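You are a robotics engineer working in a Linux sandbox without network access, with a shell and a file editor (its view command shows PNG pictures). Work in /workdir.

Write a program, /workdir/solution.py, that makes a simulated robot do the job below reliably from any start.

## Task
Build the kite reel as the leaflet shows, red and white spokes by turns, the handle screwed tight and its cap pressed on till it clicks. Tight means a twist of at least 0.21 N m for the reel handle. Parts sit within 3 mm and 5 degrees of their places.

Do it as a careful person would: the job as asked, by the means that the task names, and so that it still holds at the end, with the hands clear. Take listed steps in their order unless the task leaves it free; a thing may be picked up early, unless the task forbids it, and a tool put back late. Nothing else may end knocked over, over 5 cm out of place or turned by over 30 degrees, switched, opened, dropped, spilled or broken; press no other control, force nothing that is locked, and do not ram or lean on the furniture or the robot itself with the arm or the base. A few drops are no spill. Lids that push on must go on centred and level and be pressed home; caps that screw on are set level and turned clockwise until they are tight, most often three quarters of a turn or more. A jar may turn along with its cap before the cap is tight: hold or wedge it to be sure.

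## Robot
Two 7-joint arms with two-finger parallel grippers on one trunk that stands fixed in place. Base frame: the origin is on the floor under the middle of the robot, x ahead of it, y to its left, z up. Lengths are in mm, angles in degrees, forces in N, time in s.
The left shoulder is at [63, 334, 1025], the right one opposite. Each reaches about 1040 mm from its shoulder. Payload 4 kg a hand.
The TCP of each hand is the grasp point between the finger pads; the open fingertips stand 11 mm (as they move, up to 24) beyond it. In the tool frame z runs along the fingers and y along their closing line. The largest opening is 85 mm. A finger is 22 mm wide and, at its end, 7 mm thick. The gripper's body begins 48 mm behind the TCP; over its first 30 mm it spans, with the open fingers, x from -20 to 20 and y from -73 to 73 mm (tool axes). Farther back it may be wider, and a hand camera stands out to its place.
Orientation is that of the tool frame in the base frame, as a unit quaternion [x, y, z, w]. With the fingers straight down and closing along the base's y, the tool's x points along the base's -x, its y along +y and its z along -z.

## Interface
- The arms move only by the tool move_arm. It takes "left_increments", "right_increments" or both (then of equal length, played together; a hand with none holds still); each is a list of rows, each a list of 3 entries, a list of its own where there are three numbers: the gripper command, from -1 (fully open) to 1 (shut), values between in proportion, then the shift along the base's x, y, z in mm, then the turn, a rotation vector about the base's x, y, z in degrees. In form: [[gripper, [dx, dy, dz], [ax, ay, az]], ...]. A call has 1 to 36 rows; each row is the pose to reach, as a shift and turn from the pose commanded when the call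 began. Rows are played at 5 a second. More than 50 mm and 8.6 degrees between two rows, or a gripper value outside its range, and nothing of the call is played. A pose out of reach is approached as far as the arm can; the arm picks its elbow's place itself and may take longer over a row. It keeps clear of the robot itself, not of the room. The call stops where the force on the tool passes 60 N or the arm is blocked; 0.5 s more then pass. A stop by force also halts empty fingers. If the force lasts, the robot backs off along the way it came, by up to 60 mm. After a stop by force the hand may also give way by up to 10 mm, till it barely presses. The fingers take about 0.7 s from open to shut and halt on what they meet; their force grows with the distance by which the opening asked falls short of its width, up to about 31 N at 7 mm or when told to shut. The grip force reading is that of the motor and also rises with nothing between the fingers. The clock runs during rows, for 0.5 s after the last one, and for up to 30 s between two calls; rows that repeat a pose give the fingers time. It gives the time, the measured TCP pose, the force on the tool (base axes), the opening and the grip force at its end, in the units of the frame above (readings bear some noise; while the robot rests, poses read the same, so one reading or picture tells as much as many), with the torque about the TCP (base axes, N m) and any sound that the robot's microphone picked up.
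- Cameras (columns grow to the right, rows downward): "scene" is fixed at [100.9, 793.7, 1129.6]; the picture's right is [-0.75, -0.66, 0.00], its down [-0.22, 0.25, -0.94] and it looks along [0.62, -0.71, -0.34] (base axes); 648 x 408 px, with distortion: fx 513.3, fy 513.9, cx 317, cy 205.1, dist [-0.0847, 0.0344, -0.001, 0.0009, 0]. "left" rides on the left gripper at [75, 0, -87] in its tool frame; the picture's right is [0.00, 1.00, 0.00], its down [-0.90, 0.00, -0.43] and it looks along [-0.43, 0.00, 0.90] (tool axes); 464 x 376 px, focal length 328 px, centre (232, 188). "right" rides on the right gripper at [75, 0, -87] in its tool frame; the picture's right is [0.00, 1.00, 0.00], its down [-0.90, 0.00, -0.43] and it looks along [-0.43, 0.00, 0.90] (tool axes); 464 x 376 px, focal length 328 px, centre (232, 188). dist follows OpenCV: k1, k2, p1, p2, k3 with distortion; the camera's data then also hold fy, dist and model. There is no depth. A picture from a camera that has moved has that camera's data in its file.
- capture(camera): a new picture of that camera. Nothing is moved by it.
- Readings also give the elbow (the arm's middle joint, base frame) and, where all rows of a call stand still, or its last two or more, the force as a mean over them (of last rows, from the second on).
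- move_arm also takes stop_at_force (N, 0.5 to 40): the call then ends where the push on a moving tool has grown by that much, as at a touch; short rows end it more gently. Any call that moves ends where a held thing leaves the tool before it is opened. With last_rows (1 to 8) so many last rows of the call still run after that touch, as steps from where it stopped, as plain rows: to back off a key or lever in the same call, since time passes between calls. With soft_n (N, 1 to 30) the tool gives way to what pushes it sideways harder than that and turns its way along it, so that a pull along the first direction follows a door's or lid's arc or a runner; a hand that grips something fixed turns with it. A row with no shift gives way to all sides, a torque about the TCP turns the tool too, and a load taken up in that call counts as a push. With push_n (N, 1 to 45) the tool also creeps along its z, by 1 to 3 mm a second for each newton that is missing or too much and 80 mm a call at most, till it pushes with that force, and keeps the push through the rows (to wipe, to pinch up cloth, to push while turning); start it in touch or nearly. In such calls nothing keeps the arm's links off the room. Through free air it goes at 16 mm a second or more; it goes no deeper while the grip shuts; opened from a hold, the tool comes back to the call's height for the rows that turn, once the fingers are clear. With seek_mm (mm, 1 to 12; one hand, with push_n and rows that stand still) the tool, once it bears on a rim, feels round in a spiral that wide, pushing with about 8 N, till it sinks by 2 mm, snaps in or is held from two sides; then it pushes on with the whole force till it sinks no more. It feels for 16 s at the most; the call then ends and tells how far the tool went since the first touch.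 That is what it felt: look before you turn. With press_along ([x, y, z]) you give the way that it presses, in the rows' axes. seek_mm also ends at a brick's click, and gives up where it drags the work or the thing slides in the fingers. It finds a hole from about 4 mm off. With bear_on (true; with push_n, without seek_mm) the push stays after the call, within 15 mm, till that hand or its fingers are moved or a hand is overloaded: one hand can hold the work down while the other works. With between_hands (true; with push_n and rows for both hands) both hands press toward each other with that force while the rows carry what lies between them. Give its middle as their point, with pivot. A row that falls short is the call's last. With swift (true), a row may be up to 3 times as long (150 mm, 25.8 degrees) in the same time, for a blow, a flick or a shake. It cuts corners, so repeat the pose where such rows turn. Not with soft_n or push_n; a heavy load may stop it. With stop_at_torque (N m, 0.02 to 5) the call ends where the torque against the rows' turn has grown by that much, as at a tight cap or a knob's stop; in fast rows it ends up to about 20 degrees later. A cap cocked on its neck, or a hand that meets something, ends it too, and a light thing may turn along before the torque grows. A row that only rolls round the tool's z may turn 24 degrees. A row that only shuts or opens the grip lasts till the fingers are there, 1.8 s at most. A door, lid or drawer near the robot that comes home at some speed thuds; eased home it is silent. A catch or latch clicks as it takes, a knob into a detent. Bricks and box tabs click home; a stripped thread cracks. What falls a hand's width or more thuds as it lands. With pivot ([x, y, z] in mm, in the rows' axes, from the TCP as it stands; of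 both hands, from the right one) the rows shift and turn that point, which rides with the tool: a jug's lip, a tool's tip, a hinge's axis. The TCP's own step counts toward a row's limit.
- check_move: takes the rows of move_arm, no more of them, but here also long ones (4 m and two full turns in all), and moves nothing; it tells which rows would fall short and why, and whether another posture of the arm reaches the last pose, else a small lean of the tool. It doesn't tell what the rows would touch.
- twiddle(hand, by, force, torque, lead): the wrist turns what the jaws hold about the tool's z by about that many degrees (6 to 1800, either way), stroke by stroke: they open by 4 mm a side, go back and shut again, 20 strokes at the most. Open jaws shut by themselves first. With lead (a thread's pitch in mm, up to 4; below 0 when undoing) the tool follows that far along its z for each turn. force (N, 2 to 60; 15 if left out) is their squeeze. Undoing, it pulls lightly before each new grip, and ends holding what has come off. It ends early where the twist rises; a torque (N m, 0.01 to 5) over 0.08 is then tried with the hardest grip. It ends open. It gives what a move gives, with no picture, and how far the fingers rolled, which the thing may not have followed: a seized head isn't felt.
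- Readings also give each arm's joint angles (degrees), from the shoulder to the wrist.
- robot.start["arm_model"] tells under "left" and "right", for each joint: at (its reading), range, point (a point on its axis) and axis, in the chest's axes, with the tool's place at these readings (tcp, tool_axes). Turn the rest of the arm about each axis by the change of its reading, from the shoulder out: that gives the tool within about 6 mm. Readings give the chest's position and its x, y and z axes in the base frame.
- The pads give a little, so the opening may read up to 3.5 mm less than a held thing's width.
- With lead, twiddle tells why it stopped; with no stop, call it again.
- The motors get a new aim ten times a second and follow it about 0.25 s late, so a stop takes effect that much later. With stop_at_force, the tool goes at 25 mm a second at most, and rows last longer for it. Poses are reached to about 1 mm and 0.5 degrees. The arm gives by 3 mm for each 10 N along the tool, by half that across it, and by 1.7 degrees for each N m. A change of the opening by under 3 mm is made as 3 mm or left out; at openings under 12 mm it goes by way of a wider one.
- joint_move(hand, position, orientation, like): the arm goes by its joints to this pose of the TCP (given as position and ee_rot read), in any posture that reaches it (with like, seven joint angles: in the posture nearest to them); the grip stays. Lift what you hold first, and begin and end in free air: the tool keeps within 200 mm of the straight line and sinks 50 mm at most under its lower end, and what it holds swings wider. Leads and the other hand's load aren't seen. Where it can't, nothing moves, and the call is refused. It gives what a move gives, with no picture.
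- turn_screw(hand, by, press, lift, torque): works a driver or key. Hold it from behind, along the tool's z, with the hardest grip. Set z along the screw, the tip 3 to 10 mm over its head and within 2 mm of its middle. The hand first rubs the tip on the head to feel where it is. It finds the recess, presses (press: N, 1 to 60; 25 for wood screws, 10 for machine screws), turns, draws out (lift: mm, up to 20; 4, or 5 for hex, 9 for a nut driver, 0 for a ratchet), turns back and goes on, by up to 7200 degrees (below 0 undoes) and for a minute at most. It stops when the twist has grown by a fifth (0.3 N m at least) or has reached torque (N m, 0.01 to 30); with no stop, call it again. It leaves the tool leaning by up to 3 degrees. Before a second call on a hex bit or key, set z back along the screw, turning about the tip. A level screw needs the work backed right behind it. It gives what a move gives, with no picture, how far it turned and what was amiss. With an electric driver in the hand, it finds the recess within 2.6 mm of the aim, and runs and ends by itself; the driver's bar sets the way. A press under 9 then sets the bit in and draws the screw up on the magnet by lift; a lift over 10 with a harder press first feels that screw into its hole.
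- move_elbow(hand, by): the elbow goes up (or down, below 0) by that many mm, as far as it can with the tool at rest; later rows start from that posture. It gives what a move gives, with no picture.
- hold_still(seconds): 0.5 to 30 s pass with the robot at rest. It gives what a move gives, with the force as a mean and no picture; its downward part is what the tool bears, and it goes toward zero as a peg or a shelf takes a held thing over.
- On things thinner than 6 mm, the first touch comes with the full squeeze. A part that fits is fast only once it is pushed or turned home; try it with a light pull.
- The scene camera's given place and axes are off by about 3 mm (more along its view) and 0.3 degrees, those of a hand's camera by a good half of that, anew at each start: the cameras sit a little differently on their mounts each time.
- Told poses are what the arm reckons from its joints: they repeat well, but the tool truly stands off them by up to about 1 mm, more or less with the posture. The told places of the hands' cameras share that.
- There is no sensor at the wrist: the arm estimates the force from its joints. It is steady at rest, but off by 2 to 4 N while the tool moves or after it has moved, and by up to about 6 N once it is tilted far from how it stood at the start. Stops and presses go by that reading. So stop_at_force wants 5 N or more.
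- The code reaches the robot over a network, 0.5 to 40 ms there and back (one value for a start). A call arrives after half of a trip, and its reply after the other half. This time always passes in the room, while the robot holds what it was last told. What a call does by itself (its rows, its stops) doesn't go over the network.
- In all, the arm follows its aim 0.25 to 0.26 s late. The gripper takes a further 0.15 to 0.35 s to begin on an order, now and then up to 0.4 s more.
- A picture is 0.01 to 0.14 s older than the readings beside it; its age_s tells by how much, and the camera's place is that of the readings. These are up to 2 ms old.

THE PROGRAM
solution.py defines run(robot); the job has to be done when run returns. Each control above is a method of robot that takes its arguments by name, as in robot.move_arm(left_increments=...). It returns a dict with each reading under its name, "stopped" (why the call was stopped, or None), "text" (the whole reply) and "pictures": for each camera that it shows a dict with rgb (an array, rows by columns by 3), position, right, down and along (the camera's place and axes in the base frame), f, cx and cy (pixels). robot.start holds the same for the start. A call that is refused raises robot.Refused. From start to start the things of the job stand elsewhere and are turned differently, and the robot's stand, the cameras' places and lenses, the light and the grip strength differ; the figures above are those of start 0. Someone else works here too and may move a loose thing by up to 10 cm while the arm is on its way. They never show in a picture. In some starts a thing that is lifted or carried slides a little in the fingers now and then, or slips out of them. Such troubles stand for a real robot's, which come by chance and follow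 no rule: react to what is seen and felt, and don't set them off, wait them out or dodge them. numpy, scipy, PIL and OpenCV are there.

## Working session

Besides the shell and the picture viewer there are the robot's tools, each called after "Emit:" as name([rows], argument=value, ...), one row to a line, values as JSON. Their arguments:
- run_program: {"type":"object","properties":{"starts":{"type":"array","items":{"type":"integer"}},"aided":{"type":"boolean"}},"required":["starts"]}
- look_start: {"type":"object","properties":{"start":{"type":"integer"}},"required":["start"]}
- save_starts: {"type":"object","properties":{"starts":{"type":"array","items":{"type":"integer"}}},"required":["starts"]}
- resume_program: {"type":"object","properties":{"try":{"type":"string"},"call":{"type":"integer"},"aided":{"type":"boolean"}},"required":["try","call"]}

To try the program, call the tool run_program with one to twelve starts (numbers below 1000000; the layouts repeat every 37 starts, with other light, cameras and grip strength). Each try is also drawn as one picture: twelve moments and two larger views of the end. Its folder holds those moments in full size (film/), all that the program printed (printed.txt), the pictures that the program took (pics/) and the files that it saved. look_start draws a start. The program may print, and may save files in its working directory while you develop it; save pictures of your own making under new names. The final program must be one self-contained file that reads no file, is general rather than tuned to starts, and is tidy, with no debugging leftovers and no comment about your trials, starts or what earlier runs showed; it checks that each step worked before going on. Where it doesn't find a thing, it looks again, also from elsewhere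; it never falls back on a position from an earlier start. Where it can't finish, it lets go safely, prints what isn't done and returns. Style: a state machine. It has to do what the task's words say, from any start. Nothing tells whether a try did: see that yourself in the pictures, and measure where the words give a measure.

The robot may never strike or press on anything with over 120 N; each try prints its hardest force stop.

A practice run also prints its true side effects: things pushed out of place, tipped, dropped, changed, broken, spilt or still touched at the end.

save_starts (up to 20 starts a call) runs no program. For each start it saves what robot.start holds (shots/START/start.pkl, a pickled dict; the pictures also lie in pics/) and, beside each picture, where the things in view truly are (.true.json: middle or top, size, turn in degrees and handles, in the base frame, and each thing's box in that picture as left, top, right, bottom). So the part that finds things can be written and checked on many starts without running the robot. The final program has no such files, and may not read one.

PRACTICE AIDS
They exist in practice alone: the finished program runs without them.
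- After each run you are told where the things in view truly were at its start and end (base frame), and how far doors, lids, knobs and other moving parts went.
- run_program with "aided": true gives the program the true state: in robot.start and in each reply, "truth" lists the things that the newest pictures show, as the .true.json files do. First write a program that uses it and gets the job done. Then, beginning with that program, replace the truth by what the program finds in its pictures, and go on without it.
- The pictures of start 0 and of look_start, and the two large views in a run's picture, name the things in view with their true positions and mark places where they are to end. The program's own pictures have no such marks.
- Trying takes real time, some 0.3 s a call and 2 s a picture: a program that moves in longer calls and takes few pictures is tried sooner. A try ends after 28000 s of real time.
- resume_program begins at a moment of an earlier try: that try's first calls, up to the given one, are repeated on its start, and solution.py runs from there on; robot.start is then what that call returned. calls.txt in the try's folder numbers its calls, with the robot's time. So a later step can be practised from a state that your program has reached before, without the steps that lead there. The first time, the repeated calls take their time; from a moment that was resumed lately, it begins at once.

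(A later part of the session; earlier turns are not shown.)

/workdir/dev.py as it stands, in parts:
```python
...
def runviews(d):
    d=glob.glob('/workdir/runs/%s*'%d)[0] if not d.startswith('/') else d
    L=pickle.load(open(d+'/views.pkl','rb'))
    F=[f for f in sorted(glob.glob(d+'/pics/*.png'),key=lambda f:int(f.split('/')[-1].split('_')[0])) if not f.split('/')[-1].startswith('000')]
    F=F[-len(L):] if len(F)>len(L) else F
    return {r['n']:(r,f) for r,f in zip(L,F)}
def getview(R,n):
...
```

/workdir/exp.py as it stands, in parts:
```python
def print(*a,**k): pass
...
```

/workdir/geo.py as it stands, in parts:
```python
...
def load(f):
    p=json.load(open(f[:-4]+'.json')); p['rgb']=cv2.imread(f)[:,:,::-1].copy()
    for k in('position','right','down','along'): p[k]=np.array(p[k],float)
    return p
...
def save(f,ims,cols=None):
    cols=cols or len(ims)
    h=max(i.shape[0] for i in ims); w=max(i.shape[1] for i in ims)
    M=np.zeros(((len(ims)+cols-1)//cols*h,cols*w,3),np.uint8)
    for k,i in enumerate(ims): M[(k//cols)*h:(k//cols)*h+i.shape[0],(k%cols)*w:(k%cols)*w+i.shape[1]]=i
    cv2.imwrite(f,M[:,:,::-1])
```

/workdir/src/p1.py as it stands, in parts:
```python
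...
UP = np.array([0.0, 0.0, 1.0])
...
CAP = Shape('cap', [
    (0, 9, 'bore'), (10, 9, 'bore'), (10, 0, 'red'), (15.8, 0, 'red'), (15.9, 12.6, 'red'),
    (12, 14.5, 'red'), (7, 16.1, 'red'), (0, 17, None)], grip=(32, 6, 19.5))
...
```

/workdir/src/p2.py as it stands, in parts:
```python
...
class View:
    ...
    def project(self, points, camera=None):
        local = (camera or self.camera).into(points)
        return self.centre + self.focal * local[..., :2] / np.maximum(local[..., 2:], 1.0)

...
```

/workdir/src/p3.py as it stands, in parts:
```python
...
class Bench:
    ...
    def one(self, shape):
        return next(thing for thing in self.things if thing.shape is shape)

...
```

```bash
cd /workdir; for f in runs/033*/printed.txt; do echo "--- $f"; grep -B2 "left the tool" $f | grep -v "^--" | cut -c1-130 | grep -v "follow\|== \|the held thing left the tool$"; done; sed -n '/== red spoke 1/,$p' runs/033_start81/printed.txt | head -14 | cut -c1-160
```

```text
--- runs/033_start104/printed.txt
   #102 pick left red spoke at [652.  351.  820.5] tilt 0 J7 -67 gap 17.3 hold [-0.  0. 77.] err[-1.3 -0.4 -1.3] lean 0.1/1
   INJECTED drop of red spoke at [641.5, 313.7, 849.4] row 0
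   #224 pick left ball bearing at [599.2 339.2 769.1] tilt 0 J7 -32 gap 29.1 hold [ 0.1  0.  24.7] err[-0.8  0.2 -0.1] lean 0.0/0
   INJECTED drop of ball bearing at [631.2, 124.7, 922.6] row 10
   #268 pick left brass collar at [529.4 410.4 770.1] tilt 0 J7 -38 gap 21.6 hold [ 0.5  0.  25.7] err[-1.  -0.4  0.4] lean 0.2/0
   INJECTED drop of brass collar at [577.0, 276.3, 844.3] row 5
   #276 spot brass collar err[-0.9 -1.1  0. ] lean 0.0/0
   #283 pick left brass collar at [551.5 349.2 769.4] tilt 0 J7 -28 gap 20.3 hold [ 0.4  0.  25.1] err[-1.1  0.2  0.3] lean 0.1/0
      #284 stopped in row 5 (left hand): the held thing left the tool; the commanded pose is now the measured one
   INJECTED drop of handle at [585.2, -309.1, 902.4] row 3
      #327 ['heard: thud, thud']
--- runs/033_start107/printed.txt
   #187 pick left white spoke at [646.3 439.5 821. ] tilt 0 J7 -33 gap 17.3 hold [ 0.1  0.  77.2] err[-0.9 -0.4 -0.9] lean 0.3/0
   INJECTED drop of white spoke at [660.5, 303.1, 850.9] row 5
--- runs/033_start109/printed.txt
   #82 pick left red spoke at [652.9 302.6 820.3] tilt 0 J7 9 gap 17.3 hold [ 0.7 -0.  77.1] err[ 0.4 -0.9 -1.5] lean 0.1/0
      #83 stopped in row 6 (left hand): the held thing left the tool; the commanded pose is now the measured one
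--- runs/033_start75/printed.txt
   #112 pick left red spoke at [656.5 493.8 821.5] tilt 0 J7 -47 gap 17.1 hold [-0.6 -0.  78.5] err[-0.1  0.2 -1.7] lean 0.1/0
   INJECTED drop of red spoke at [631.9, 358.5, 906.8] row 8
   #166 pick left red spoke at [610.6 368.7 769.1] tilt 0 J7 14 gap 17.5 hold [-64.1   0.   16.4] err[-0.7  0.7 -0.1] lean 90.0/90
   INJECTED drop of red spoke at [599.1, 393.5, 792.7] row 1
   #313 pick left drilled disc at [700.5 -98.2 780.5] tilt 12 J7 -3 gap 44.1 hold [-4.2  0.  36.1] err[0.5 0.1 0.1] lean 0.1/0 spi
   INJECTED drop of drilled disc at [667.8, 11.5, 925.2] row 4
   #549 pick left cap at [551.7 -26.7 769.3] tilt 0 J7 11 gap 30.8 hold [-0.1  0.  24.8] err[0.6 0.3 0. ] lean 0.1/0
   INJECTED drop of cap at [631.0, 101.9, 1006.7] row 10
--- runs/033_start77/printed.txt
   #57 pick left hub at [523.8 255.1 814.6] tilt 0 J7 -31 gap 31.7 hold [ 0.1 -0.  69.9] err[2.6 1.  1.4] lean 0.3/0
   INJECTED drop of hub at [639.6, 120.0, 962.7] row 10
   #233 pick left ball bearing at [588.8 263.1 769. ] tilt 0 J7 -105 gap 29.9 hold [ 0.2  0.  24.4] err[1.8 1.4 0.1] lean 0.0/0
   INJECTED drop of ball bearing at [615.7, 186.2, 877.7] row 5
--- runs/033_start78/printed.txt
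   #68 pick left red spoke at [660.6 298.7 820.8] tilt 0 J7 11 gap 17.1 hold [-0.2  0.  76.9] err[ 0.3  0.  -0.9] lean 0.1/0
   INJECTED drop of red spoke at [677.1, 163.8, 854.9] row 8
--- runs/033_start81/printed.txt
   #70 pick left red spoke at [652.8 303.5 820.9] tilt 0 J7 10 gap 17.2 hold [-0.1  0.  76.9] err[-0.5  0.8 -0.8] lean 0.1/0
   INJECTED drop of red spoke at [680.8, 147.4, 864.4] row 9
   #133 pick left red spoke at [550.1 492.5 821.1] tilt 0 J7 -27 gap 18.0 hold [-0.2  0.  77.3] err[-1.4  0.2  0.1] lean 0.2/180
   INJECTED drop of red spoke at [621.0, 290.6, 888.7] row 8
--- runs/033_start82/printed.txt
   #235 pick left ball bearing at [582.7 392.1 769.5] tilt 0 J7 -30 gap 28.8 hold [ 0.8  0.  25.1] err[ 0.5  0.  -0.1] lean 0.2/0
   INJECTED drop of ball bearing at [645.1, 195.0, 885.0] row 9
--- runs/033_start85/printed.txt
   #66 pick left red spoke at [659.8 298.3 820.8] tilt 0 J7 12 gap 17.2 hold [-0.7  0.  77.2] err[ 0.6  2.4 -1.1] lean 0.1/0
   INJECTED drop of red spoke at [682.5, 203.2, 892.7] row 5
   #135 pick left red spoke at [551.6 -27.7 820.6] tilt 0 J7 -26 gap 17.6 hold [-0.6  0.  77.2] err[ 1.   1.6 -1.4] lean 0.1/180
   INJECTED drop of red spoke at [599.9, 31.2, 853.0] row 1
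   #524 pick left cap at [ 546.7 -255.9  769.9] tilt 12 J7 8 gap 31.2 hold [-1.2  0.  25.5] err[0.6 0.  0.2] lean 0.3/0
   INJECTED drop of cap at [572.1, -157.9, 835.5] row 3
--- runs/033_start86/printed.txt
   #43 study hub err[ 0.7 -0.1  0.7] lean 0.0/0
   #52 pick left hub at [721.1 422.1 814.6] tilt 0 J7 -24 gap 31.6 hold [ 0.6 -0.  69.7] err[0.8 0.4 1.5] lean 0.1/0
      #53 stopped in row 9 (left hand): the held thing left the tool; the commanded pose is now the measured one
--- runs/033_start87/printed.txt
   #56 pick left hub at [549.5 324.3 814.4] tilt 0 J7 -36 gap 31.3 hold [ 0.8  0.  70.2] err[ 2.4 -0.4  0.9] lean 0.5/0
   INJECTED drop of hub at [621.6, 141.5, 969.5] row 9
   #113 pick left red spoke at [651.8 343.3 821. ] tilt 0 J7 -61 gap 17.2 hold [-0.6 -0.  77.9] err[ 1.4 -0.1 -1.7] lean 0.1/1
      #115 stopped in row 12 (left hand): the held thing left the tool; the commanded pose is now the measured one
   #204 pick left red spoke at [561.  278.  820.1] tilt 0 J7 -6 gap 17.7 hold [-0.2  0.  76.9] err[ 0.8 -0.9 -1.5] lean 0.3/180
   INJECTED drop of red spoke at [570.0, 220.6, 840.0] row 0
   #558 pick left cap at [545.4 -36.2 769.5] tilt 0 J7 9 gap 32.0 hold [ 0.4  0.  24.8] err[ 1.7 -1.3  0.1] lean 0.3/0
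   INJECTED drop of cap at [588.8, 37.3, 921.5] row 4
--- runs/033_start90/printed.txt
   #96 pick left red spoke at [653.  400.3 820.5] tilt 0 J7 -58 gap 17.1 hold [-1.1  0.  77.5] err[-0.8 -1.5 -1.7] lean 0.1/0
   INJECTED drop of red spoke at [641.1, 243.2, 854.8] row 10
   #178 pick left red spoke at [652.4 544.4 820. ] tilt 0 J7 -39 gap 17.1 hold [-0.6  0.  76.9] err[-1.  -0.9 -1.7] lean 0.1/1
      #181 stopped in row 9 (left hand): the held thing left the tool; the commanded pose is now the measured one
== red spoke 1 #64 t=120 real=227
   #70 pick left red spoke at [652.8 303.5 820.9] tilt 0 J7 10 gap 17.2 hold [-0.1  0.  76.9] err[-0.5  0.8 -0.8] lean 0.1/0
   INJECTED drop of red spoke at [680.8, 147.4, 864.4] row 9
      #72 the held thing left the tool
red spoke 1: the red spoke slipped out of the left hand
== red spoke 1 #73 t=136 real=260
   #78 spot red spoke err[-0.8 -0.1  1. ] lean 90.1/90
   #83 study red spoke err[-0.8 -0.2  0.8] lean 89.5/90
   #91 pick left red spoke at [673.1 176.2 787.3] tilt 19 J7 -109 gap 17.2 hold [-61.3   0.   40.5] err[0.2 0.3 1.4] lean 89.1/90
   #94 measure_hold judge 0.55 -> 0.78 turn 0.3 hold [-61.3   0.2  42. ] err[-0.3 -0.9  1. ] lean 90.0/89
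   #98 put_down [535.6 516.5 772.4] [571.4 453.9 752.9]
   #104 study red spoke err[ 0.1 -0.2 -0.1] lean 90.0/90
   #112 pick left red spoke at [534.2 518.6 771.7] tilt 28 J7 55 gap 17.2 hold [56.2  0.  51.4] err[-0.2  0.2 -0.1] lean 90.0/90
   #116 measure_hold judge 0.45 -> 0.53 turn 0.2 hold [54.5  0.2 53. ] err[-0.7 -1.7  0.5] lean 0.3/180
```

```bash
cd /workdir && cat > t.py <<'E'
from dev import *
ims=[]
for s,n in ((109,89),(86,64),(81,146),(82,243),(77,248),(75,562),(78,118),(107,250)):
    R=runviews('033_start%d'%s)
    m=max(k for k in R if k<=n)
    v,b=getview(R,m); ims.append(v.raw)
    if s==109: print([x for x in v.rec['truth'] if 'red' in x['name']])
save('v/a.png',ims,4)
E
python3 t.py
```

```text
[{'name': 'red spoke', 'centre': [653.0, 495.0, 787.0], 'size': [18.0, 18.0, 85.0], 'yaw': -90.0, 'tilt': 0, 'foot_top_z': [744.0, 829.0]}, {'name': 'red spoke', 'centre': [643.0, 303.0, 788.0], 'size': [18.0, 18.0, 85.0], 'yaw': -90.0, 'tilt': 16, 'foot_top_z': [745.0, 831.0]}, {'name': 'red spoke', 'centre': [653.0, 351.0, 787.0], 'size': [18.0, 18.0, 85.0], 'yaw': -90.0, 'tilt': 0, 'foot_top_z': [744.0, 829.0]}]
```

View /workdir/v/a.png

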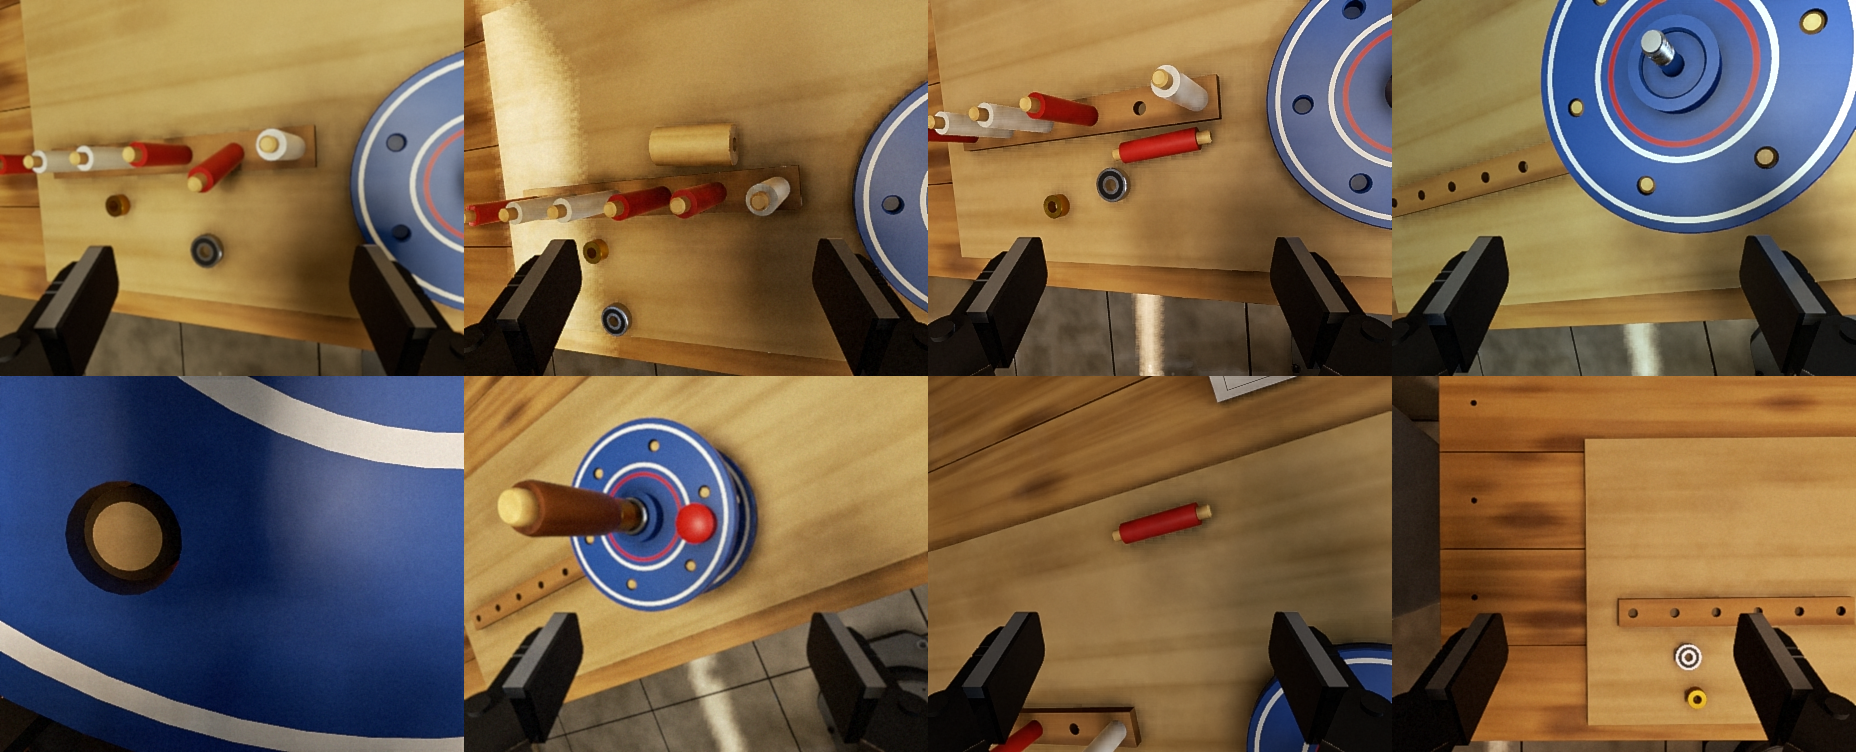

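```bash
cd /workdir && cat > t.py <<'E'
from dev import *
ims=[]
for s,n in ((107,250),(81,146)):
    R=runviews('033_start%d'%s)
    m=max(k for k in R if k<=n)
    v,b=getview(R,m); b.RACK_HALF=np.array([15,138])
    im=cv2.resize(v.raw,None,fx=3,fy=3,interpolation=cv2.INTER_CUBIC)
    px=v.project(b.rack_edge+UP)
    for q in px: cv2.circle(im,tuple(np.round((q+.5)*3-.5).astype(int)),1,(0,255,0),-1)
    ims.append(im[560:860,620:1392] if s==107 else im[150:450,200:972])
R=runviews('033_start75')
for n in sorted(R):
    if 562<n<570:
        v,b=getview(R,n); print(n,v.tool.p,v.tool.R[:,0],v.tool.axis,v.gap,b.one(CAP).middle)
save('v/a.png',ims,1)
E
python3 t.py; sed -n '563,570p' runs/033_start75/calls.txt; python3 - <<'E'
import pickle
for n in (569,582): print(pickle.load(open('/workdir/runs/033_start75/state_%d.pkl'%n,'rb'))['where'])
E
```

```text
566 [613.2  72.3 908.2] [-0.5  -0.86 -0.05] [ 0.04  0.03 -1.  ] 56.3 [615.89  75.5  844.97]
563 931.3 s move_arm
564 931.4 s check_move
565 935.1 s move_arm
566 935.1 s capture
567 936.1 s move_arm
568 938.7 s move_arm
569 939.8 s move_arm
570 940.1 s check_move
[612.4  70.5 893. ]
[613.2  71.2 892.3]
```

View /workdir/v/a.png

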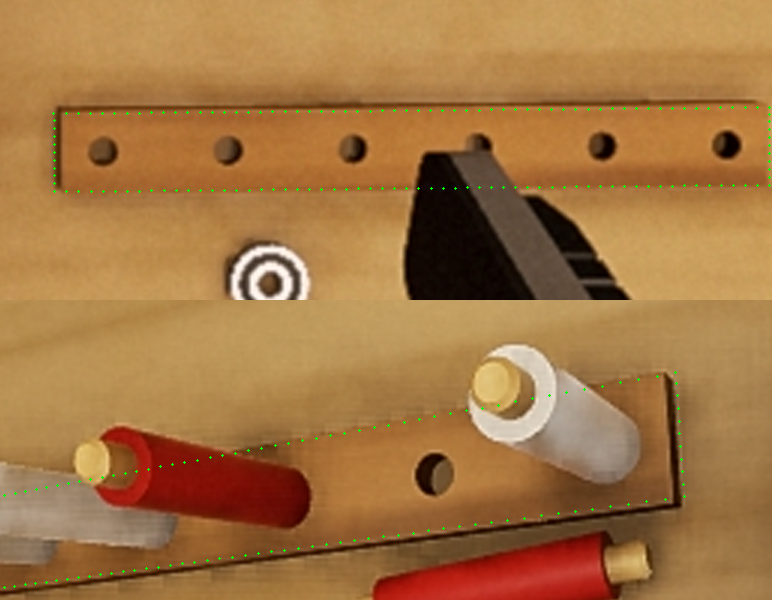

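```bash
cd /workdir && ls runs/033_start75/film; python3 - <<'E'
import cv2,glob,numpy as np
F=sorted(glob.glob('/workdir/runs/033_start75/film/*.png'))
a=cv2.imread(F[10]); print(a.shape)
b=cv2.imread('/workdir/start0/pics/000_scene.png')
h,w=a.shape[:2]
cv2.imwrite('/workdir/v/a.png',np.hstack([cv2.resize(a,(int(w*408/h),408)),b]))
E
```

```text
00_0s.png
01_38s.png
02_86s.png
03_131s.png
04_189s.png
05_273s.png
06_383s.png
07_531s.png
08_739s.png
09_864s.png
10_1010s.png
11_1176s.png
(400, 640, 3)
```

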